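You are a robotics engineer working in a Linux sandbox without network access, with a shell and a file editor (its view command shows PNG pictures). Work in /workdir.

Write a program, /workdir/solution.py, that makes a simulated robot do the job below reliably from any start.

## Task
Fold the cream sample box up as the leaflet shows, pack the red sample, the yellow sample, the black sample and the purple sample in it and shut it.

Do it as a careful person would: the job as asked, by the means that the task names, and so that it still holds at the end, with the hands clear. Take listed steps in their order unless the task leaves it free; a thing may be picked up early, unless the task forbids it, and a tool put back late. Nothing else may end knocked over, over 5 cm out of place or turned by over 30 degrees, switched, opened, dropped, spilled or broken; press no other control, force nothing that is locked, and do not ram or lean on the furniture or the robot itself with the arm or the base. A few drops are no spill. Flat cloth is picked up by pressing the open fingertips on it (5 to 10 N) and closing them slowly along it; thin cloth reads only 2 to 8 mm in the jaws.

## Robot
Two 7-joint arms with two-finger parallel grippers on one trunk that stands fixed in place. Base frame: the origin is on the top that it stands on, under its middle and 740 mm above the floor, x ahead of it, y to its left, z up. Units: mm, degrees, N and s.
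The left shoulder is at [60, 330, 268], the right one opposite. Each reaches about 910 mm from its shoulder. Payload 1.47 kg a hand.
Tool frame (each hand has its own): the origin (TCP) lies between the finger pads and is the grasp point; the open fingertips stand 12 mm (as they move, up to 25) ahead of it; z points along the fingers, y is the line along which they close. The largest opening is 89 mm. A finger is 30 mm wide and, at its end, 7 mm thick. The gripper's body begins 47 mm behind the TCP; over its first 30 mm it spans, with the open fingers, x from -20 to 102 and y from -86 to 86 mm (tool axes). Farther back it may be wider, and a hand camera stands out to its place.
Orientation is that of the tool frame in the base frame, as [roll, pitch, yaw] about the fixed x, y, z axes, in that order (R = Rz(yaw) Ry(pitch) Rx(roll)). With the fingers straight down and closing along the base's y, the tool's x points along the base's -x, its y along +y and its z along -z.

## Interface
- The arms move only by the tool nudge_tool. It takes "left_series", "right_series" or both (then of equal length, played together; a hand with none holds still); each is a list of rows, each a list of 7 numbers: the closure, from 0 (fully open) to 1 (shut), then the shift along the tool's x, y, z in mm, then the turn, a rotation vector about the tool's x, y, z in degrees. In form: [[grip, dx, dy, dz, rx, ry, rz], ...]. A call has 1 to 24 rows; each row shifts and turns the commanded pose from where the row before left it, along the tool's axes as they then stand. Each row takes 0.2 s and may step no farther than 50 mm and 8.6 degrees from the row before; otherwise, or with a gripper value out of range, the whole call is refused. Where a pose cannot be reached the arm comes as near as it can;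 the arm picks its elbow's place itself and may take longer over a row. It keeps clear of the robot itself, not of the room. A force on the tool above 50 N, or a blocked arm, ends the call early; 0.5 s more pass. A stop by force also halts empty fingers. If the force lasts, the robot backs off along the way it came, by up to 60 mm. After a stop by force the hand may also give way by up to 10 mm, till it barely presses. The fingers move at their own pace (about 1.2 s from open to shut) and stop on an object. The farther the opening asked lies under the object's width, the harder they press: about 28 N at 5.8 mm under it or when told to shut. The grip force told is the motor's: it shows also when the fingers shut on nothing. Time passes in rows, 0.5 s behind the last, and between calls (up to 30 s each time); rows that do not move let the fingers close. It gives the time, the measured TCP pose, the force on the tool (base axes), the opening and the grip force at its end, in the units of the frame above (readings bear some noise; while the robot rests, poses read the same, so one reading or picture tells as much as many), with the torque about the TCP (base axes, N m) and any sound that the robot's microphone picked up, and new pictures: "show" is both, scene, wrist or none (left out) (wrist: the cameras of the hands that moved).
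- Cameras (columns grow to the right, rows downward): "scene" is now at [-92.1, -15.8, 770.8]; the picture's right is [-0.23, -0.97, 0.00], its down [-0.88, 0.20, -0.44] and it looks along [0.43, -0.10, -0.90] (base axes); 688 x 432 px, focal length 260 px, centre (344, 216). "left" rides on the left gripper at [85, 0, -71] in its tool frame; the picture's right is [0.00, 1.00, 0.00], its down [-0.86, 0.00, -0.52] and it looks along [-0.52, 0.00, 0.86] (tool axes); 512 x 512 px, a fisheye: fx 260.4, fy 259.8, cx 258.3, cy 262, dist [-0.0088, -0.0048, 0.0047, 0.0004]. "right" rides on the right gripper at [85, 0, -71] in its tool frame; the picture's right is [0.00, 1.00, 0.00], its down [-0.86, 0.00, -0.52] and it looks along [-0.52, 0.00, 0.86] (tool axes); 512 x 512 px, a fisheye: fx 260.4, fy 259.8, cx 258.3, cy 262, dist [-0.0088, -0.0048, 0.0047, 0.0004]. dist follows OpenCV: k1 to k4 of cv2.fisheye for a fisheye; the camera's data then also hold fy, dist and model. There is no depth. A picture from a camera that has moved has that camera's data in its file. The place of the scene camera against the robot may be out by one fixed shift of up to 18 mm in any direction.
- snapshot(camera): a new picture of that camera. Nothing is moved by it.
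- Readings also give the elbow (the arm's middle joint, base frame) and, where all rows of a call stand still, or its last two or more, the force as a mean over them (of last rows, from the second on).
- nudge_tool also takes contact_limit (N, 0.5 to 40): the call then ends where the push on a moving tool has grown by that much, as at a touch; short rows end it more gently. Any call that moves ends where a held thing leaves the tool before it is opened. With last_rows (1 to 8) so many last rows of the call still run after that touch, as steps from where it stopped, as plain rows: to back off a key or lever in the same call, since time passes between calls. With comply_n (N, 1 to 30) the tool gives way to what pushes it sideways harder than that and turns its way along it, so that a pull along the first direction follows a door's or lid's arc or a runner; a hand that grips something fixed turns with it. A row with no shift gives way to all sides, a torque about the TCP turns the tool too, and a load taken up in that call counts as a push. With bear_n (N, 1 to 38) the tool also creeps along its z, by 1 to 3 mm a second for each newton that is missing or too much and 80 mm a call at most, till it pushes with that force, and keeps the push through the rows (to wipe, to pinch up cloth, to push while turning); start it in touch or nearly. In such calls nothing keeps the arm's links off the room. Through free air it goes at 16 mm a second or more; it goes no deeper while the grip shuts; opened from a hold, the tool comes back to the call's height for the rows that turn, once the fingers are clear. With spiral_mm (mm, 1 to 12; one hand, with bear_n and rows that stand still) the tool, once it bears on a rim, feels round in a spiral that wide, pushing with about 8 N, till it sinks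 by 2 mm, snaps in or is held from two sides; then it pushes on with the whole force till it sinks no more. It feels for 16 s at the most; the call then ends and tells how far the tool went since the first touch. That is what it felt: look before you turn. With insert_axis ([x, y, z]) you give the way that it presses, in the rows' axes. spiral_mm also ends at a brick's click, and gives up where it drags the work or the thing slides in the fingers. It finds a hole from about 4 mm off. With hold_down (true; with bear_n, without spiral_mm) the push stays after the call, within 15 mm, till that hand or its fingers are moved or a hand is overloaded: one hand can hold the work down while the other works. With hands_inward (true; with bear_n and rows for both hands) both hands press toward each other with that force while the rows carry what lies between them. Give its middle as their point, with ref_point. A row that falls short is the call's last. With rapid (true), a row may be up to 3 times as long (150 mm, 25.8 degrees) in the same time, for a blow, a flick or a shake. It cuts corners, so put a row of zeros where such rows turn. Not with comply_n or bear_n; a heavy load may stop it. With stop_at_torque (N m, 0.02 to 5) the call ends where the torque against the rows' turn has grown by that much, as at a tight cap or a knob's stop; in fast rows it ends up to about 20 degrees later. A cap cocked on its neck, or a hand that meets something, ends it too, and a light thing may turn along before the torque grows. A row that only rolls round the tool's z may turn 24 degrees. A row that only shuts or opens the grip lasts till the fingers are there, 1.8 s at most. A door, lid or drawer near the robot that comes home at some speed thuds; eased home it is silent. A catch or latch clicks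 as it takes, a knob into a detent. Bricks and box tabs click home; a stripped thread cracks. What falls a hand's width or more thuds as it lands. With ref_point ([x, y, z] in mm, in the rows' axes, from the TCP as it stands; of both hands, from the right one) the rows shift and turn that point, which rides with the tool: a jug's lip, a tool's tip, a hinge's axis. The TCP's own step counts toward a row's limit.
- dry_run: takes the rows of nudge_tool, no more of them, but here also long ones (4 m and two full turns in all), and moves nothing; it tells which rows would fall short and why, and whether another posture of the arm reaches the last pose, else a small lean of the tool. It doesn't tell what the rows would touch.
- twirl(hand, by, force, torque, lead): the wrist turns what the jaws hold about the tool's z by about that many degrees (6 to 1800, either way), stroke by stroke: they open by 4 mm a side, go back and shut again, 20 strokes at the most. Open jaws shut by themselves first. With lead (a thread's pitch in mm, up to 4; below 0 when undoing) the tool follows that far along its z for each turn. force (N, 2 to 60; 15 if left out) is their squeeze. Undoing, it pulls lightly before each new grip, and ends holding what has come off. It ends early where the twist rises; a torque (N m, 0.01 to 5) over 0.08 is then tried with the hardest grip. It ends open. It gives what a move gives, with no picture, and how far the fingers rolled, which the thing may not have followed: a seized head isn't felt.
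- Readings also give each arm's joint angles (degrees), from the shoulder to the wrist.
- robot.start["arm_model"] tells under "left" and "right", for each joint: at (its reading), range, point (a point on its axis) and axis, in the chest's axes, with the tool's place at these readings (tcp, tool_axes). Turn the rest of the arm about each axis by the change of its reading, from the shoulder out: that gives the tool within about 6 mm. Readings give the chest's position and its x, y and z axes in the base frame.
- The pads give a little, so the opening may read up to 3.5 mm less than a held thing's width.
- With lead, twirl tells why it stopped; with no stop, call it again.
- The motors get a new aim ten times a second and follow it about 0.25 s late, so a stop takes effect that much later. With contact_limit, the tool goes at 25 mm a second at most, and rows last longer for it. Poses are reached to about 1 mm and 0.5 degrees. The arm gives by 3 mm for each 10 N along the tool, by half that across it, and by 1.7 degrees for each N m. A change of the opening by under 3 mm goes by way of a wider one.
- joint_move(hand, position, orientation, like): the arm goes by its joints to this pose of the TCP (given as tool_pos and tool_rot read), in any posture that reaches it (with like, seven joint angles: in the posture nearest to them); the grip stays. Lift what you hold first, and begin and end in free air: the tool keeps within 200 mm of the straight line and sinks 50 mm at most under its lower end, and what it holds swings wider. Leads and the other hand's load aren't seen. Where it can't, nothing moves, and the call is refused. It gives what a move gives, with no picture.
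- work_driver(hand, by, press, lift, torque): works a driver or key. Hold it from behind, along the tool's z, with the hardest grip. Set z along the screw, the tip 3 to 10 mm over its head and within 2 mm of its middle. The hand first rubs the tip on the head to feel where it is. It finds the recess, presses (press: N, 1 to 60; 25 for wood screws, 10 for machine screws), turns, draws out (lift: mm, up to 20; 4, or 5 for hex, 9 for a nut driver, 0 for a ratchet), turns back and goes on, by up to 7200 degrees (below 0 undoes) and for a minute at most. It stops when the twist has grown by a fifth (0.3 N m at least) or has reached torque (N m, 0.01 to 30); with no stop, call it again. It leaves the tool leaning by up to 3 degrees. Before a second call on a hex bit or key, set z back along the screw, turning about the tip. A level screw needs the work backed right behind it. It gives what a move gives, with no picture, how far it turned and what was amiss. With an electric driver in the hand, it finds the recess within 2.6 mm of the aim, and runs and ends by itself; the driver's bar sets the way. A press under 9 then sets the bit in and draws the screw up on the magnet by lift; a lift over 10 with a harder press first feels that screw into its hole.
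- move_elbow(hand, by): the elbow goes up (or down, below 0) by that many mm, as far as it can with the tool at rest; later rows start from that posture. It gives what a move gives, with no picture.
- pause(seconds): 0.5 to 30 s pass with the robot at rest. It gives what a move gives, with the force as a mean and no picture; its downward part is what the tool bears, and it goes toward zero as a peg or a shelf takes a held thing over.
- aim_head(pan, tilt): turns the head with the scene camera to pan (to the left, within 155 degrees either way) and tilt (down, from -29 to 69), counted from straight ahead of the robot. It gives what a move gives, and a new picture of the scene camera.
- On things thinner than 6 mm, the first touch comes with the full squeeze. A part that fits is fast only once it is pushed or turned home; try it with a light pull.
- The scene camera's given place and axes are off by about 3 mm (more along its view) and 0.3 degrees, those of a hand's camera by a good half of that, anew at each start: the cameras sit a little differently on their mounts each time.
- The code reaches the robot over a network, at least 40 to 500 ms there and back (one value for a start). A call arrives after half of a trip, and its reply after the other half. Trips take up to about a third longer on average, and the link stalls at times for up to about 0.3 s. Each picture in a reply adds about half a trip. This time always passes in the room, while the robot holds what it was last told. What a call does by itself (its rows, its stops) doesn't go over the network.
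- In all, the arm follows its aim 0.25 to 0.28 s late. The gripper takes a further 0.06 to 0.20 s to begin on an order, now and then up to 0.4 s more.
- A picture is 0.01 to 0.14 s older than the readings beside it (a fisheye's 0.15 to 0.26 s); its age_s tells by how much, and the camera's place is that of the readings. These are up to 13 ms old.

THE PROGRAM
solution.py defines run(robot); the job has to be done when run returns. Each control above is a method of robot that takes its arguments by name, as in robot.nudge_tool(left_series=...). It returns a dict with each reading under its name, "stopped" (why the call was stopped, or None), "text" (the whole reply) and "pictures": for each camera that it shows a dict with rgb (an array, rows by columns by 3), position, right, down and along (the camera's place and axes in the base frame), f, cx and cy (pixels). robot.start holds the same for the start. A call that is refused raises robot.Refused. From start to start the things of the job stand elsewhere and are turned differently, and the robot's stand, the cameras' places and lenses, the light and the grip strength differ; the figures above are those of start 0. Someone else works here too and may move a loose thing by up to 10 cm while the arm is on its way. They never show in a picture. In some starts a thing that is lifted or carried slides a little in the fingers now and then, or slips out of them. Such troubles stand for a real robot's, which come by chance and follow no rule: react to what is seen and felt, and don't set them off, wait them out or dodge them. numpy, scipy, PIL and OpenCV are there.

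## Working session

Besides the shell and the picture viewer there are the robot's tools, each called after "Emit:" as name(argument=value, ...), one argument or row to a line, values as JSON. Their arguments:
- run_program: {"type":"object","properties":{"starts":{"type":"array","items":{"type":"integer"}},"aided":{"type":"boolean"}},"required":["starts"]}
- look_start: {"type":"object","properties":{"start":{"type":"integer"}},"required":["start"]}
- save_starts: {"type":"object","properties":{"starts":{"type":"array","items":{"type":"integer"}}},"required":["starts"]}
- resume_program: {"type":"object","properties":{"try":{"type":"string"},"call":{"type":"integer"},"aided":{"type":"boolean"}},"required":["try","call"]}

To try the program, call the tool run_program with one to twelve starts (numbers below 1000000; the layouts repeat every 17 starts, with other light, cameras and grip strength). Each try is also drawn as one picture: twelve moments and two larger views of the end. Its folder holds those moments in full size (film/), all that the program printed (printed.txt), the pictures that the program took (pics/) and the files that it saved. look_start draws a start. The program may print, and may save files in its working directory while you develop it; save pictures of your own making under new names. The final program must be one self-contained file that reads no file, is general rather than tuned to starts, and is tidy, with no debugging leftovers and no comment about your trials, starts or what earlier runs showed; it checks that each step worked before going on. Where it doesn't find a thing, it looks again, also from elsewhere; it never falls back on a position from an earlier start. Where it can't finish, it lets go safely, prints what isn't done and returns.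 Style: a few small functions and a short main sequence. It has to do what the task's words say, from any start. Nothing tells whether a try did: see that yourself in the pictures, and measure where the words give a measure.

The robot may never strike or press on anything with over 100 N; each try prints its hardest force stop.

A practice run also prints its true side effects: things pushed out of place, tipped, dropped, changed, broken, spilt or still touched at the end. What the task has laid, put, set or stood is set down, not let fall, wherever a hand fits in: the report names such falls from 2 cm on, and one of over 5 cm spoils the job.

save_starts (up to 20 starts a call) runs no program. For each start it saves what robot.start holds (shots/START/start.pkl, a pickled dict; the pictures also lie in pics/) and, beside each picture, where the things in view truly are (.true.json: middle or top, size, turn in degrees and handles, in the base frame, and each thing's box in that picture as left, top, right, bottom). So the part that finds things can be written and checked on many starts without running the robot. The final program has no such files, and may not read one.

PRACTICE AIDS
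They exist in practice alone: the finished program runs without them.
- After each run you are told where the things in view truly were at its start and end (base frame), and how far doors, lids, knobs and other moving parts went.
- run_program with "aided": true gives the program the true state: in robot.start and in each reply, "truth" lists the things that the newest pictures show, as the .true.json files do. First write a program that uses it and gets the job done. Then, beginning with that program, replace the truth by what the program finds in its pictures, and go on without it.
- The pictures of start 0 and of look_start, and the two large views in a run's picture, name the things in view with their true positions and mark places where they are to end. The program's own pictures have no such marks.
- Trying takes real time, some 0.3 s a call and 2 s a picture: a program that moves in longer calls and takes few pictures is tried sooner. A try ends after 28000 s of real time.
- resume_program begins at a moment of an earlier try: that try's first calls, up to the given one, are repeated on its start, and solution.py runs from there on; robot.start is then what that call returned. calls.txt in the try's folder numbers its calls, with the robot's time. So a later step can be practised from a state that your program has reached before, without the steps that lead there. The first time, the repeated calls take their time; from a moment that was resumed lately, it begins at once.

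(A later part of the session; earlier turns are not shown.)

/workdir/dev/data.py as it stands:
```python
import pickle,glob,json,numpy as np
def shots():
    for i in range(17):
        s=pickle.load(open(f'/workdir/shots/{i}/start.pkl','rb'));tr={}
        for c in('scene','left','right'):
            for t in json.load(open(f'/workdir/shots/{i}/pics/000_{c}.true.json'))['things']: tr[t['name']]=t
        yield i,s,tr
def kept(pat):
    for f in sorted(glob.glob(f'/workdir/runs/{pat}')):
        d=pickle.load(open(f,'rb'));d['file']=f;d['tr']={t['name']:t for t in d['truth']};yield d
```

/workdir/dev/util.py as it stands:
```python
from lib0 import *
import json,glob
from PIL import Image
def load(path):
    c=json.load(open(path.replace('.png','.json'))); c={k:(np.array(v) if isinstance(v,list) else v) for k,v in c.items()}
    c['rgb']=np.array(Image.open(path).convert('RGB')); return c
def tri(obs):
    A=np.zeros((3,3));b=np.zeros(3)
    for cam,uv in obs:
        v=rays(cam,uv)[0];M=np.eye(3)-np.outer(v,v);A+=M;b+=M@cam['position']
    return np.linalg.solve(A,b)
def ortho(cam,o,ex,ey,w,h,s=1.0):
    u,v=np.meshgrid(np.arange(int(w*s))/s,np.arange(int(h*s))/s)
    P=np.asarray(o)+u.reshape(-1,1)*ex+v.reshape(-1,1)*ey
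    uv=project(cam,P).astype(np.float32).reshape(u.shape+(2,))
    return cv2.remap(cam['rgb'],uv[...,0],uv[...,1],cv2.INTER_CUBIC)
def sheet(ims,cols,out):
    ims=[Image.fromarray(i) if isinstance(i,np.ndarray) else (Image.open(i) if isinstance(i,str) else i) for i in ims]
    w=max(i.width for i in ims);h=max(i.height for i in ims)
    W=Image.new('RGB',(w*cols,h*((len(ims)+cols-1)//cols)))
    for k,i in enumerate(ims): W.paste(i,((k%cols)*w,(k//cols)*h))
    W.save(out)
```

```bash
cd /workdir/dev; cat ops.py; echo -------; cat t_close.py; echo ------; cat t_prep.py
```

```text
UP=np.array([0,0,1.])
def cs(d): return np.array([np.cos(np.radians(d)),np.sin(np.radians(d))])
def padder(g,o,u,xdir,tilt=10,grip=0.6,gap=36.3,side=1):
    o=np.array([o[0],o[1],1.5]);u=np.array([u[0],u[1],0.]);t=np.radians(tilt)
    z=-UP*np.cos(t)-u*np.sin(t);R=frame(z,xdir);sg=np.sign(R[:,1]@u)*side
    return lambda a,b:g.P(o+u*a+UP*b,z,xdir,tipz(grip),(0,sg*gap/2))
def flap(g,h,o,u,L,xdir,over=150,top=55,i0=4,i1=6,tilt=10,grip=0.6,gap=36.3,rr=28,keys=None,step=6,split=False):
    Q=padder(g,o,u,xdir,tilt,grip,gap)
    g.go(**{h:[(Q(L+6,40),grip),Q(L+6,5)]})
    g.go(**{h:[Q(L+6,-1.3)]},step=3);g.st(h,'down',keys)
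    path=[Q(L,-1.3)]+[Q(*((L-np.interp(d,[0,20,top],[i0,i1,3]))*cs(d)+[0,-1.3])) for d in np.arange(0,top+1,5)]
    g.go(**{h:path},step=step);g.st(h,'lifted',keys,cam=h)
    if over>top:
        path=[Q(a,b) for a,b in np.linspace((L-3)*cs(top)+[0,-1.3],(1.5,rr),6)[1:]]
        path+=[Q(*(rr*cs(a)+1.5*cs(a-90))) for a in np.linspace(90,over,8)[1:]]
        g.go(**{h:path},step=step);g.st(h,'folded',keys,cam=h)
    return Q
def ear(g,h,sx,sy,z,xdir,over=140,r=38,zt=14,a0=-50,dwell=5,keys=None):
    R=frame(z,xdir);o=np.array([86.5*sx,63.2*sy,zt])
    def A(a):
        c,s=cs(a);d=np.array([-sx*s,sy*c,0]);n=np.array([sx*c,sy*s,0])
        sup=15*abs(n@R[:,0])+8*abs(n@R[:,1])+1.5
        return o+r*d+sup*n
    g.go(**{h:[(g.P(A(a0)+[0,0,50],z,xdir),1)]});g.go(**{h:[g.P(A(a0),z,xdir)]},step=20)
    g.go(**{h:[g.P(A(a),z,xdir) for a in np.linspace(a0,30,7)[1:]]},step=12);g.st(h,'ear30',keys,cam=h)
    g.go(**{h:[g.P(A(a),z,xdir) for a in np.linspace(30,over,10)[1:]]},step=12)
    g.r=g.robot.pause(seconds=dwell);g.st(h,'earmax',keys,cam=h)
    g.go(**{h:[g.P(A(a),z,xdir) for a in np.linspace(over,60,5)[1:]]+[g.P(A(60)+[0,0,55],z,xdir)]},step=25);g.st(h,'earrest',keys,cam=h)
def grip_for(gap): return (40.15-np.degrees(np.arcsin((gap/2-9)/55)))/48.7
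def chain(t1,t2,r,off=0):
    a=t1+t2
    return 45*cs(t1)+6.8*cs(t1+t2/2)+r*cs(a)+off*cs(a-90)
FK=['box','front','side','wall top','inner']
def front_lift(g,h,xdir):
    def Q(a,b,t,gap=50):
        gr=grip_for(gap+2) if gap>3 else 1
        return (padder(g,(0,-66.5),(0,-1),xdir,t,gr,gap)(a,b),gr)
    g.go(**{h:[Q(103,40,2)]});g.go(**{h:[Q(103,4,2)]},step=20)
    path=[Q(103,-2,4),Q(96,-2,4),Q(93,-1.8,4)]+[Q(*((48.5,-1.3)+(48-i)*cs(a)),t) for a,i,t in((4,5,0.5),(8,6,-2.5),(14,6.5,-3),(20,7,-2),(28,7.5,0),(36,7.5,2),(45,7.5,4),(55,7.5,6),(65,7,7))]
    g.go(**{h:path},step=9);g.st(h,'pass1',FK,cam=h)
    g.go(**{h:[Q(80,42,7),Q(100,30,7),Q(102,1,7)]},step=20);g.st(h,'back',FK,cam=h)
    g.go(**{h:[Q(49.5+47*cs(a)[0]+d,47*cs(a)[1]-m,7) for a,m,d in((14,10,0),(25,11,0),(35,12,0),(45,13,0),(55,14,0),(65,15,1),(75,17,2),(85,20,3))]},step=10);g.st(h,'pass2',FK,cam=h)
    g.go(**{h:[Q(53,22,4,25),Q(52.5,22,0,3),(None,1),(None,1)]},step=10);g.st(h,'pinched',FK,cam=h)
    g.go(**{h:[Q(*(chain(a,0,0)*0+45*cs(a)+6.8*cs(a+20-a/6)+19*cs(90+t)+(1.5-1.5*cs(a)[0],0)),-t,3) for a,t in zip(np.linspace(8,92,9),np.linspace(0,12,9))]},step=10)
    g.r=g.robot.pause(seconds=2);g.st(h,'over',FK,cam=h)
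    g.go(**{h:[Q(30,75,0,40),Q(50,80,7,50),Q(50,115,7,50)]},step=15);g.st(h,'rest',FK,cam=h)
def front_crease(g,h,xdir):
    C=lambda a,b:(padder(g,(0,-66.5),(0,-1),xdir,12,1,0)(a,b),1)
    g.go(**{h:[C(62,110),(None,1),(None,1)]});g.go(**{h:[C(62,50)]},step=20)
    g.go(**{h:[C(a,b) for a,b in((32,52),(12,60),(-4,61),(-12,56))]},step=9);g.st(h,'flat',FK,cam=h)
    g.go(**{h:[C(-13,50),C(-14,41)]},step=4);g.r=g.robot.pause(seconds=2);g.st(h,'press',FK,cam=h)
    g.go(**{h:[C(-13,60),C(15,75),C(30,85)]},step=15);g.st(h,'rest',FK,cam=h)
def front_roll(g,h,xdir):
    def I(p,gap,tilt):
        gr=grip_for(gap+2);return (padder(g,(0,-66.5),(0,-1),xdir,tilt,gr,gap+7,side=-1)(*p),gr)
    g.go(**{h:[I((35,80),40,15),I((25,68),40,15)]},step=15)
    g.go(**{h:[I(chain(a,b,r,5),40,15) for a,b,r in((65,70,28),(85,75,28),(92,90,27))]},step=8);g.st(h,'flat',FK,cam=h)
    g.go(**{h:[I(chain(91,b,r,5),gap,t) for b,r,gap,t in((105,27,40,13),(120,27,36,10),(135,28,30,7),(150,30,24,4),(162,33,17,2))]},step=5);g.st(h,'down',FK,cam=h)
    g.go(**{h:[(g.P((0,-63,12),(0,0,-1),xdir),grip_for(11)),(None,grip_for(11)),(None,grip_for(11))]},step=5);g.st(h,'light',FK,cam=h);print(g.r[h+'_finger_gap'])
    g.go(**{h:[(g.P((0,-63,6),(0,0,-1),xdir),grip_for(7)),(None,grip_for(7)),(None,grip_for(7))]},step=3);g.st(h,'pinch',FK,cam=h);print(g.r[h+'_finger_gap'])
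    g.go(**{h:[(None,0.6),(None,0.6),(None,0.6),g.P((0,-63,80),(0,0,-1),xdir)]},step=20);g.st(h,'free',FK,cam=h)
def chain3(fw,wt,tot,r,off=1.5):
    return 45*cs(fw)+6.8*cs(fw+wt)+r*cs(fw+tot)+off*cs(fw+tot-90)
def roll2(g,h,xdir,fw=89,wt=48,r=25):
    def S(t,cam=None): g.st(h,t,['front','side','wall top','inner'],cam=cam);print('   gap',g.r[h+'_finger_gap'],g.r[h+'_finger_force'])
    def I(p,gap,tilt):
        gr=grip_for(gap+2);return (padder(g,(0,-66.5),(0,-1),xdir,tilt,gr,gap,side=-1)(*p),gr)
    W=lambda y,z:g.P((0,y,z),(0,0,-1),xdir)
    g.go(**{h:[I((62,100),40,12),I((50,78),40,12),I((30,74),40,12)]},step=15)
    g.go(**{h:[I(chain3(a,wt,b,r,o),40,12) for a,b,o in((60,85,6),(70,85,3),(80,85,1.5),(fw,90,1.5))]},step=8);S('flat')
    g.go(**{h:[I(chain3(fw,wt,b,r),gap,t) for b,gap,t in((105,38,11),(120,35,9),(135,30,6),(150,23,3))]},step=5);S('150')
    g.go(**{h:[I(chain3(fw,wt,b,r),gap,t) for b,gap,t in((160,18.5,1),(170,14.5,0),(180,10,0))]},step=3);S('180',h)
    g.go(**{h:[W(-63.5,23)]},step=2);S('down1')
    g.go(**{h:[W(-63.5,18)]},step=2);S('down2')
    g.go(**{h:[(None,1)]});S('hard')
    g.go(**{h:[W(-63.5,12)]},step=2);S('down3',h)
    g.go(**{h:[(None,0.6)]});g.go(**{h:[W(-63,80)]},step=20);S('free',h)
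def roll3(g,h,xdir,fw=88,wt=42,x0=0,pre=((45,15,40,36),(65,20,50,36),(85,25,60,37),(89,35,75,38))):
    def S(t,cam=None): g.st(h,t,['front','side','wall top','inner'],cam=cam);print('   gap',g.r[h+'_finger_gap'],g.r[h+'_finger_force'])
    def I(p,gap,tilt):
        gr=grip_for(gap+2);return (padder(g,(x0,-66.5),(0,-1),xdir,tilt,gr,gap,side=-1)(*p),gr)
    def J(b,r,t):
        p=chain3(fw,wt,b,r);return I(p,(45*cs(fw)[0]+1.5-p[0])/cs(t)[0],t)
    W=lambda y,z:g.P((0,y,z),(0,0,-1),xdir)
    g.go(**{h:[I((62,110),50,15),I(chain3(*pre[0],12),50,15)]},step=20)
    g.go(**{h:[I(chain3(a,w,b,r,5),50,15) for a,w,b,r in pre]+[J(90,38,15)]},step=8);S('flat')
    g.go(**{h:[J(*a) for a in((105,36,12),(120,33,9),(135,28,6))]},step=5);S('135')
    g.go(**{h:[J(*a) for a in((150,24,3),(165,21,1))]},step=3);S('165')
    g.go(**{h:[J(180,20,0)]},step=3);S('180',h)
def side(g,h,sx,xdir=(0,1,0),n=18):
    k=['left side','left front'] if sx<0 else ['right side','right front']
    Q=flap(g,h,(86.5*sx,0),(sx,0),45,xdir,over=0,keys=k,tilt=7)
    A=lambda a,rr=30:Q(*(rr*cs(a)+1.5*cs(a-90)))
    g.go(**{h:[Q(1.5,30)]+[A(a) for a in(100,112,125,138)]},step=8);g.st(h,'138',k)
    C=lambda a,b:(g.P((sx*(86.5+a),0,b+1.5),(-0.1*sx,0,-1),xdir),1)
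    g.go(**{h:[A(115),A(90),Q(15,34),C(22,52),(None,1),C(22,36)]},step=15);g.st(h,'off',k)
    g.go(**{h:[C(*(37*cs(a)+o*cs(a-90))) for a,o in((90,7),(110,6),(130,4),(145,2.5),(160,2))]},step=10);g.st(h,'160',k)
    g.go(**{h:[C(-35,8),C(-35,4)]},step=3);g.st(h,'press',k)
    g.r=g.robot.pause(seconds=4);g.st(h,'max',k,cam=h)
    g.go(**{h:[C(*(37*cs(a)+o*cs(a-90))) for a,o in((150,4),(120,8),(85,9))]+[C(15,70)]},step=20);g.st(h,'rest',k,cam=h)
def nudge_side(g,h,sx,xdir=(0,1,0)):
    k=['left side','left front'] if sx<0 else ['right side','right front']
    C=lambda a,b:(g.P((sx*(86.5+a),0,b+1.5),(-0.1*sx,0,-1),xdir),1)
    g.go(**{h:[C(25,65),C(25,28)]},step=25);g.go(**{h:[C(6,28)]},step=6);g.st(h,'push',k)
    g.go(**{h:[C(20,28),C(20,65)]},step=25);g.st(h,'rest',k,cam=h)
def raise_flap(g,h,o,u,L,xdir,k,over=135,tilt=7,m=12):
    Q=padder(g,o,u,xdir,tilt,0.6,36.3)
    g.go(**{h:[(Q(L+6,40),0.6),Q(L+6,5)]})
    path=[Q(L+6,1.5),Q(L+6,-1.3),Q(L,-1.3)]+[Q(*((L-np.interp(d,[0,20,60],[4,6,4]))*cs(d)+[0,-1.3])) for d in np.arange(0,61,6)]
    g.go(**{h:path},step=6);g.st(h,'pass1',k)
    g.go(**{h:[Q(L*0.85,L*0.8),Q(L+8,L*0.6),Q(L+8,2)]},step=20);g.st(h,'back',k)
    E=lambda a:Q(*(L*cs(a)+1.5*cs(a-90)-m*cs(90-tilt)))
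    A=lambda a:Q(*((L-m)*cs(a)+1.5*cs(a-90)))
    g.go(**{h:[E(a) for a in(21,31,41,51,61,72,83)]+[A(a) for a in np.arange(96,over+1,13)]},step=10);g.st(h,'pass2',k)
    return Q,A
def side(g,h,sx,xdir=(0,1,0),n=18):
    k=['left side','left front'] if sx<0 else ['right side','right front']
    Q,A=raise_flap(g,h,(86.5*sx,0),(sx,0),45,xdir,k,over=123)
    C=lambda a,b:(g.P((sx*(86.5+a),0,b+1.5),(-0.1*sx,0,-1),xdir),1)
    g.go(**{h:[A(100),A(75),Q(24,30),Q(26,50),C(35,52),(None,1),C(33,30)]},step=15);g.st(h,'off',k)
    g.go(**{h:[C(*(36*cs(a)+o*cs(a-90))) for a,o in((70,9),(90,7),(110,6),(130,4),(145,2.5),(160,2))]},step=10);g.st(h,'160',k)
    g.go(**{h:[C(-35,8),C(-35,4)]},step=3);g.st(h,'press',k)
    g.r=g.robot.pause(seconds=4);g.st(h,'max',k,cam=h)
    g.go(**{h:[C(*(36*cs(a)+o*cs(a-90))) for a,o in((150,4),(120,8),(85,9))]+[C(15,70)]},step=20);g.st(h,'rest',k,cam=h)
def closed_flap(g,h,o,u,L,xdir,k,over=160,tilt=7,m=12,dwell=5,deep=3):
    Q=padder(g,o,u,xdir,tilt,1,-13)
    g.go(**{h:[(Q(L+6,40),1),Q(L+6,5)]})
    path=[Q(L+6,1.5),Q(L+6,-1.3),Q(L,-1.3)]+[Q(*((L-np.interp(d,[0,20,60],[4,6,4]))*cs(d)+[0,-1.3])) for d in np.arange(0,61,6)]
    g.go(**{h:path},step=6);g.st(h,'pass1',k)
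    g.go(**{h:[Q(L*0.85,L*0.8),Q(L+8,L*0.6),Q(L+8,2)]},step=20);g.st(h,'back',k)
    E=lambda a:Q(*(L*cs(a)+1.5*cs(a-90)-m*cs(90-tilt)))
    A=lambda a,o=1.5:Q(*((L-m)*cs(a)+o*cs(a-90)))
    g.go(**{h:[E(a) for a in(21,31,41,51,61,72,83)]+[A(a) for a in np.arange(96,140,13)]},step=10);g.st(h,'pass2',k)
    g.go(**{h:[A(a) for a in np.linspace(135,over,4)[1:]]+[A(over,1.5-deep)]},step=5);g.st(h,'over',k)
    g.r=g.robot.pause(seconds=dwell);g.st(h,'max',k)
    g.go(**{h:[A(a,3) for a in(150,130,110,90,75)]+[Q(12,L+20)]},step=20);g.st(h,'rest',k,cam=h)
def seek(g,h,Q,L,u):
    g.go(**{h:[(Q(L+9,40),0.6),Q(L+9,5)]})
    ub=g.B[:3,:3]@np.r_[u,0]
    for d in(4,8,12):
        g.go(**{h:[Q(L+9,1),Q(L+9,-1.3),Q(L-d,-1.3)] if d==4 else [Q(L-d,-1.3)]},step=5)
        f=g.force(h)@ub;sh=(g.pose(h)-Q(L,-1.3))[:3,3]@ub
        print('seek',d,round(f,1),round(sh,1),g.force(h)[2],g.pose(h)[2,3]-Q(L,-1.3)[2,3])
        if f>5:break
    g.B=g.B.copy();g.B[:3,3]+=ub*sh
def fold_flap(g,h,o,u,L,xdir,k,over=160,tilt=7,m=12,dwell=5,deep=3):
    Q=padder(g,o,u,xdir,tilt,0.6,36.3)
    seek(g,h,Q,L,u)
    path=[Q(*((L-np.interp(d,[0,20,60],[4,6,4]))*cs(d)+[0,-1.3])) for d in np.arange(0,61,6)]
    g.go(**{h:path},step=6);g.st(h,'pass1',k)
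    C=padder(g,o,u,xdir,tilt,1,-13)
    g.go(**{h:[Q(L*0.85,L*0.8),Q(L+8,L*0.8),(C(L+12,L*0.8),1),C(L+12,L*0.6),C(L+8,2)]},step=15);g.st(h,'back',k)
    E=lambda a:C(*(L*cs(a)+1.5*cs(a-90)-m*cs(90-tilt)))
    A=lambda a,o=1.5:C(*((L-m)*cs(a)+o*cs(a-90)))
    g.go(**{h:[E(a) for a in(21,31,41,51,61,72,83)]+[A(a) for a in np.arange(96,140,13)]},step=10);g.st(h,'pass2',k)
    g.go(**{h:[A(a) for a in np.linspace(135,over,4)[1:]]+[A(over,1.5-deep)]},step=5);g.st(h,'over',k)
    g.r=g.robot.pause(seconds=dwell);g.st(h,'max',k)
    g.go(**{h:[A(a,3) for a in(150,130,110,90,75)]+[C(12,L+20)]},step=20);g.st(h,'rest',k,cam=h)
def fold2(g,h,o,u,L,xdir,k,over=160,m=11,dwell=5,deep=2,N=11,t2=22):
    Q=padder(g,o,u,xdir,4.5,0.4,53.5);ub=g.B[:3,:3]@np.r_[u,0]
    g.go(**{h:[(Q(L+10,40),0.4),Q(L+10,5)]})
    d=8
    for n in range(4):
        g.go(**{h:([Q(L+10,-4),Q(L+9,-4)] if n==0 else [])+[Q(L-d,-4)]},step=5)
        f=g.force(h)@ub;sh=(g.pose(h)-Q(L,-2))[:3,3]@ub
        print('seek',d,round(f,1),round(sh,1),g.force(h)[2],(g.pose(h)-Q(L,-1.5))[2,3])
        if f>N-1 or n==3:break
        d+=min(6,(N+0.5-f)/1.4)
    sh+=0.2*f;g.B=g.B.copy();g.B[:3,3]+=ub*sh;i=d+sh;print('i',i)
    path=[Q(*((L-np.interp(d,[0,35,70],[i,i,4]))*cs(d)+[0,-1.3])) for d in np.r_[np.arange(-2.5,36,2.5),np.arange(39,72,5)]]
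    g.go(**{h:path},step=6);g.st(h,'pass1',k)
    C=padder(g,o,u,xdir,t2,1,-8)
    g.go(**{h:[Q(L*0.85,L*0.8),Q(L+8,L*0.8+3),Q(L+8,L+8),(C(L+22,L+8),1),(None,1),C(L+12,L*0.6),C(L+8,4)]},step=20);g.st(h,'back',k)
    E=lambda a:C(*(L*cs(a)+1.5*cs(a-90)-m*cs(83)))
    A=lambda a,o=1.5:C(*((L-m)*cs(a)+o*cs(a-90)))
    g.go(**{h:[E(a) for a in(26,33,41,51,61,72,83)]+[A(a) for a in np.arange(96,140,13)]+[A(a) for a in np.linspace(135,over,4)[1:]]+[A(over,1.5-deep)]},step=10);g.st(h,'over',k)
    g.r=g.robot.pause(seconds=dwell);g.st(h,'max',k)
    g.go(**{h:[A(a,3) for a in(150,130,110,90,75)]+[C(12,L+20)]},step=20);g.st(h,'rest',k,cam=h)
def fold3(g,h,o,u,L,k,over=160,m=12,dwell=5,deep=2,N=9,top=56):
    o=np.array([o[0],o[1],1.5]);u3=np.array([u[0],u[1],0.]);ub=g.B[:3,:3]@u3
    Q=lambda a,b:g.P(o+u3*a+UP*b,(0,0,-1),u3,24.0,(-15,0))
    g.go(**{h:[(Q(L+10,40),1),Q(L+10,5)]})
    d=6
    for n in range(4):
        g.go(**{h:([Q(L+10,-3),Q(L+9,-3)] if n==0 else [])+[Q(L-d,-3)]},step=5)
        f=g.force(h)@ub;sh=(g.pose(h)-Q(L,-2))[:3,3]@ub
        print('seek',d,round(f,1),round(sh,1),g.force(h)[2],(g.pose(h)-Q(L,-1.5))[2,3])
        if f>N-1 or n==3:break
        d+=min(6,(N+0.5-f)/1.6)
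    g.B=g.B.copy();g.B[:3,3]+=ub*sh;i=d+sh;print('i',i)
    path=[Q(*((L-np.interp(d,[0,30,top],[i,i,2]))*cs(d)+[0,-1.5])) for d in np.r_[np.arange(0,31,3),np.arange(36,top+1,5)]]
    g.go(**{h:path},step=6);g.st(h,'pass1',k)
    E=lambda a:Q(*(L*cs(a)+1.5*cs(a-90)-[0,m]))
    A=lambda a,o=1.5:Q(*((L-m)*cs(a)+o*cs(a-90)))
    g.go(**{h:[Q(L*0.85,L*0.8),Q(L+3,L*0.6),Q(L+3,2)]},step=20);g.st(h,'back',k)
    g.go(**{h:[E(a) for a in(24,33,41,51,61,72,83)]+[A(a) for a in np.arange(96,over,12)]+[A(over,1.5-deep)]},step=10);g.st(h,'over',k)
    g.r=g.robot.pause(seconds=dwell);g.st(h,'max',k)
    g.go(**{h:[A(a,3) for a in np.linspace(over,0.6*over-15,5)[1:]]+[Q(L*0.8,L+20)]},step=20);g.st(h,'rest',k,cam=h)
def press(g,h,p,z,x,n=9):
    M=lambda d:g.P((p[0],p[1],d),z,x)
    g.go(**{h:[M(90)]});z0=3+15*abs(frame(z,x)[2,0])+5*abs(frame(z,x)[2,1]);g.go(**{h:[M(z0+4)]});g.go(**{h:[M(z0-n)]},step=2);g.st(h,'press',['box'])
def unpress(g,h,up=90):
    M=g.cmd[h].copy();M[2,3]+=up;g.go(**{h:[M]})
def pass2(g,h,o,u,L,k,over=160,m=12,dwell=5,deep=2):
    o=np.array([o[0],o[1],1.5]);u3=np.array([u[0],u[1],0.])
    Q=lambda a,b:g.P(o+u3*a+UP*b,(0,0,-1),u3,24.0,(-15,0))
    E=lambda a:Q(*(L*cs(a)+1.5*cs(a-90)-[0,m]))
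    A=lambda a,o=1.5:Q(*((L-m)*cs(a)+o*cs(a-90)))
    g.nat(h,Q(25,90));g.go(**{h:[Q(25,L-m)]})
    g.go(**{h:[A(a) for a in np.arange(83,140,13)]+[A(a) for a in np.linspace(135,over,4)[1:]]+[A(over,1.5-deep)]},step=10);g.st(h,'over',k)
    g.r=g.robot.pause(seconds=dwell);g.st(h,'max',k)
    g.go(**{h:[A(a,3) for a in(150,130,110,90,75)]+[Q(12,L+50)]},step=20);g.st(h,'rest',k,cam=h)
def backwall(g,h,sx):
    k=['lid','back w'];P=g.P
    def W(be,d=0,a=70,s=21,psi=40):
        p=np.array([66.5,1.5])+(45.1+a-be/90)*cs(be)+s*cs(be+90);th=be*0.82;ax=cs(th+90-psi);p=p+d*ax
        return P((82.3*sx,p[0],p[1]),(0,-ax[0],-ax[1]),(0,*cs(th-psi)),20)
    G=grip_for(30)
    g.nat(h,W(0,80));g.go(**{h:[(W(0,40),G),W(0,0)]},step=20);g.go(**{h:[(None,1)]});g.st(h,'pinch',k)
    g.go(**{h:[W(x) for x in np.linspace(0,91,14)[1:]]},step=16)
    g.r=g.robot.pause(seconds=3);g.st(h,'max',k)
    g.go(**{h:[W(80),W(68),W(58),W(48)]},step=25)
    g.go(**{h:[(None,G)]});g.go(**{h:[W(48,60)]},step=20);g.st(h,'rest',k,cam='scene')
def press(g,h,p,z,x,n=28):
    M=lambda d:g.P((p[0],p[1],d),z,x)
    g.go(**{h:[M(90)]});z0=3+15*abs(frame(z,x)[2,0])+5*abs(frame(z,x)[2,1]);g.go(**{h:[M(z0+4)]});d=min(6,n/4)
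    for i in range(4):
        g.go(**{h:[M(z0-d)]},step=2);f=g.force(h)[2]
        if f>n-3:break
        d+=min(5,(n-f)/max(2,f/d))
    g.st(h,'press',['box'])
def lift1(g,h,o,u,L,k,N=10,top=56,b=-5,tilt=0):
    o=np.array([o[0],o[1],1.5]);u3=np.array([u[0],u[1],0.]);ub=g.B[:3,:3]@u3
    Q=lambda a,b:g.P(o+u3*a+UP*b,-UP-u3*np.tan(np.radians(tilt)),u3,24.0,(-15,0))
    g.go(**{h:[(Q(L+10,40),1),Q(L+10,5)]})
    d=6
    for n in range(4):
        g.go(**{h:([Q(L+10,-1),Q(L+10,b/2-0.5),Q(L+9,b)] if n==0 else [])+[Q(L-d,b)]},step=5)
        f=g.force(h)@ub;sh=(g.pose(h)-Q(L,-2))[:3,3]@ub
        print('seek',round(d,1),round(f,1),round(sh,1),g.force(h)[2],(g.pose(h)-Q(L,-1.5))[2,3].round(1))
        if f>N-1 or n==3:break
        d+=min(6,(N+0.5-f)/1.6)
    g.B=g.B.copy();g.B[:3,3]+=ub*sh;i=d+sh
    path=[Q(*((L-np.interp(d,[0,30,56],[i,i,2]))*cs(d)+[0,np.interp(d,[0,6],[b,-1.5])])) for d in np.r_[np.arange(0,min(top,30)+1,3),np.arange(36,top+1,5)]]
    g.go(**{h:path},step=6);g.st(h,'pass1',k)
    return Q
def fold3(g,h,o,u,L,k,over=160,m=12,dwell=5,deep=2,N=10,top=56):
    for t in range(3):
        Q=lift1(g,h,o,u,L,k,N,top)
        if np.linalg.norm(g.force(h))>1.5:break
        g.go(**{h:[Q(L+10,50)]})
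    E=lambda a:Q(*(L*cs(a)+1.5*cs(a-90)-[0,m]))
    A=lambda a,o=1.5:Q(*((L-m)*cs(a)+o*cs(a-90)))
    g.go(**{h:[Q(L*0.85,L*0.8),Q(L+3,L*0.6),Q(L+3,2)]},step=20);g.st(h,'back',k)
    g.go(**{h:[E(a) for a in(24,33,41,51,61,72,83)]+[A(a) for a in np.arange(96,over,12)]+[A(over,1.5-deep)]},step=10);g.st(h,'over',k)
    g.r=g.robot.pause(seconds=dwell);g.st(h,'max',k)
    g.go(**{h:[A(a,3) for a in np.linspace(over,0.6*over-15,5)[1:]]+[Q(L*0.8,L+20)]},step=20);g.st(h,'rest',k,cam=h)
-------
def run(robot):
    g=Exp(robot);g.snap('scene');g.find(g.truth);P=g.P;X=(1,0,0);Y=(0,1,0);h='right'
    g.grip['right']=1;g.grip['left']=1;k=['lid','back w','box']
    def A(p,t=28): return P((0,p[0],p[1]),(0,np.sin(np.radians(t)),-np.cos(np.radians(t))),(0,-1,0),24,(-15,0))
    def Bh(p,t=0): return P((0,p[0],p[1]),(0,-np.sin(np.radians(t)),-np.cos(np.radians(t))),Y,24,(-15,0))
    lid=lambda be,ph,r:np.array([66.5,1.5])+45.1*cs(be)+r*cs(ph)+1.5*cs(ph-90)
    flap=lambda ph,f,r=20,d=0:np.array([66.5,46.5])+122.5*cs(ph)+r*cs(ph+f)+(1.5-d)*cs(ph+f-90)
    On=lambda ph,d=5:Bh(lid(90,ph,20)-[0,d],180-ph)
    def S(t):
        g.snap('scene');a=g.angles();print(t,g.r['time'],a['box'][0][:2],[a.get(n) for n in('back wall','lid','lid flap')],*[(g.B[:3,:3].T@g.force(h)).round(1) for h in('left','right')],[l for l in g.r['text'].split('\n') if 'heard' in l])
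    g.nat('left',A((-80,110)));g.go(left=[A((-74,25))],step=25);g.go(left=[A((-68.5,25))],step=4)
    K=lambda be,ph:lid(be,ph,124)-[0,18]
    g.nat(h,Bh(K(33,31)+[0,90]));g.go(right=[Bh(K(33,31))])
    g.go(right=[Bh(K(be,ph)) for be,ph in((42,44),(50,55),(60,70),(68,85))]+[Bh(lid(70,92,60),5)]+[Bh(lid(be,ph,r),t) for be,ph,r,t in((80,110,60,5),(88,125,50,10),(90,138,35,18),(90,148,25,24))],step=10);S('148')
    g.go(right=[On(154,0),On(154)],step=2.5,turn=3);S('154')
    g.go(left=[A((-95,40)),A((-95,90),20),A(flap(154,58,20,-14),12)],step=20);g.go(left=[A(flap(155,58),12)],step=6);S('touch')
    for ph,f,d in((156,72,1),(157,87,2),(158,100,3),(162,98,3),(165,96,3),(167,94,3)):
        g.go(left=[A(flap(ph,f,20,d),12)],right=[On(ph)],step=3);S(f'{ph}/{f}')
    g.go(left=[A(flap(167,95,20,-10)+[0,3],12)],step=4);S('free')
    g.go(right=[On(173),On(180),On(183)],step=2,turn=2);S('183')
    g.go(left=[A((-62,85),12),A((-30,85),12)],step=15);g.go(left=[A((-30,60),12)],step=6);S('top')
    g.go(left=[A((-30,52),12)],step=3);S('52')
    g.r=robot.pause(seconds=5);g.go(left=[A((-30,110),12)],step=10);S('up')
    g.go(right=[On(180,-3),On(180,-60)],step=4);S('clear')
    for i in range(4): robot.pause(seconds=10);S('wait')
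    g.A('end');g.snap('left');g.snap('right')
------
def run(robot):
    g=Exp(robot);g.snap('scene');g.find(g.truth);P=g.P;X=(1,0,0);Y=(0,1,0);h='right'
    g.grip['right']=1;g.grip['left']=1;Z=(0,0.25,-1)
    g.go(left=[P((-60,135,100),(0.15,-0.1,-1),(-1,0,0))]);press(g,'left',(0,148),Z,(-1,0,0))
    g.find();g.nat(h,P((0,297,70),(0,0,-1),Y))
    fold3(g,h,(0,234.1),(0,1),37.5,['lid'],over=103,m=12,dwell=3,deep=0)
    if g.angles().get('lid flap',0)<30:return
    unpress(g,'left');g.nat('left',P((-145,188,110),(0,0,-1),(-1,0,0)))
    Z=(-0.15,0,-1)
    g.go(right=[P((0,260,100),(0,0,-1),Y)]);g.nat('right',P((35,185,100),Z,X));press(g,'right',(35,185),Z,X)
    g.snap('scene');g.find(g.truth)
    fold3(g,'left',(-82,188),(-1,0),37.5,['lid'],over=151,deep=1,m=14)
    unpress(g,'right');g.go(right=[P((100,230,130),(0,0,-1),X)]);g.go(left=[P((-110,150,120),(0,0,-1),(-1,0,0))])
    press(g,'left',(-30,-14),(0.25,0.05,-1),(-1,0,0),18);g.snap('scene');g.find(g.truth)
    backwall(g,h,1)
    g.go(right=[(P((100,240,220),(0,0,-1),Y),1)])
    unpress(g,'left',8);g.go(left=[g.cmd['left']]*4,bear_n=9)
    M=g.pose('left');M[0,3]+=65;g.go(left=[M],step=6,bear_n=9);g.st('left','drag',['box'])
    unpress(g,'left');g.A('end')
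```

View /workdir/start0/pics/000_scene.png

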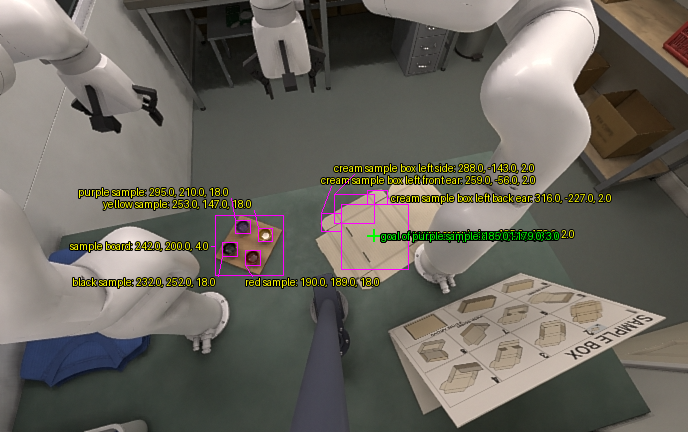

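```bash
cd /workdir; ls runs/075_start7 runs/075_start7/* | head -60; cat dev/model.py | head -c 2500; python3 - <<'E'
import sys;sys.path.insert(0,'dev')
from data import *
from util import *
ims=[s['pictures']['scene']['rgb'][60:400,80:600] for i,s,tr in shots()]
sheet([cv2.resize(i,None,fx=0.9,fy=0.9) for i in ims],4,'/tmp/all.png')
E
```

```text
runs/075_start7/calls.txt
runs/075_start7/film.png
runs/075_start7/log.txt
runs/075_start7/printed.txt
runs/075_start7/solution.py

runs/075_start7:
calls.txt
film
film.png
log.txt
pics
printed.txt
solution.py

runs/075_start7/film:
00_703s.png
01_704s.png
02_725s.png
03_731s.png
04_734s.png
05_738s.png
06_745s.png
07_751s.png
08_765s.png
09_787s.png
10_809s.png
11_811s.png

runs/075_start7/pics:
449_scene.json
449_scene.png
450_scene.json
450_scene.png
458_scene.json
458_scene.png
460_scene.json
460_scene.png
463_scene.json
463_scene.png
465_scene.json
465_scene.png
467_scene.json
467_scene.png
469_scene.json
469_scene.png
471_scene.json
471_scene.png
473_scene.json
473_scene.png
475_scene.json
475_scene.png
477_scene.json
477_scene.png
479_scene.json
479_scene.png
482_scene.json
482_scene.png
484_scene.json
484_scene.png
MODEL={'arm_model': {'left': {'at': [22.98, 5.77, 15.21, 102.18, -1.59, 72.25, -141.4], 'range': [[-175.0, 175.0], [-116.0, 118.0], [-175.0, 175.0], [-3.0, 181.0], [-175.0, 175.0], [-95.0, 178.0], [-175.0, 175.0]], 'point': [[60.0, 330.0, 0.0], [60.0, 330.0, 0.0], [87.1, 318.5, 291.5], [128.2, 286.1, 286.5], [402.9, 69.6, 255.8], [402.9, 69.6, 255.8], [462.3, 22.2, 158.8]], 'axis': [[0.0, 0.0, -1.0], [0.3903, 0.9207, 0.0], [-0.0926, 0.0393, -0.9949], [0.617, 0.7865, -0.0264], [-0.7444, 0.5942, 0.3048], [0.6239, 0.7815, 0.0001], [0.0, -0.0001, 1.0]], 'slides': [False, False, False, False, False, False, False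], 'tcp': [462.3, 22.2, 9.0], 'tool_axes': [[-1.0, -0.0001, 0.0], [-0.0001, 1.0, 0.0001], [0.0, 0.0001, -1.0]]}, 'right': {'at': [-68.44, -21.23, 51.16, 122.94, 17.29, 71.47, 155.13], 'range': [[-175.0, 175.0], [-116.0, 118.0], [-175.0, 175.0], [-3.0, 181.0], [-175.0, 175.0], [-95.0, 178.0], [-175.0, 175.0]], 'point': [[60.0, -330.0, 0.0], [60.0, -330.0, 0.0], [21.0, -231.3, 273.2], [70.3, -244.8, 285.1], [396.0, -370.5, 246.9], [396.0, -370.5, 246.9], [465.1, -402.6, 150.0]], 'axis': [[0.0, 0.0, 1.0], [0.9301, 0.3674, 0.0], [-0.133, 0.3368, 0.9321], [0.3165, 0.9057, -0.2821], [0.8605, -0.3992, -0.3164], [0.4208, 0.9072, -0.0002], [0.0013, -0.0008, -1.0]], 'slides': [False, False, False, False, False, False, False], 'tcp': [465.3, -402.7, 0.2], 'tool_axes': [[-1.0, 0.0003, -0.0013], [0.0003, 1.0, -0.0008], [0.0013, -0.0008, -1.0]]}}, 'chest position': [-0.0, -0.1, 268.1]}
```

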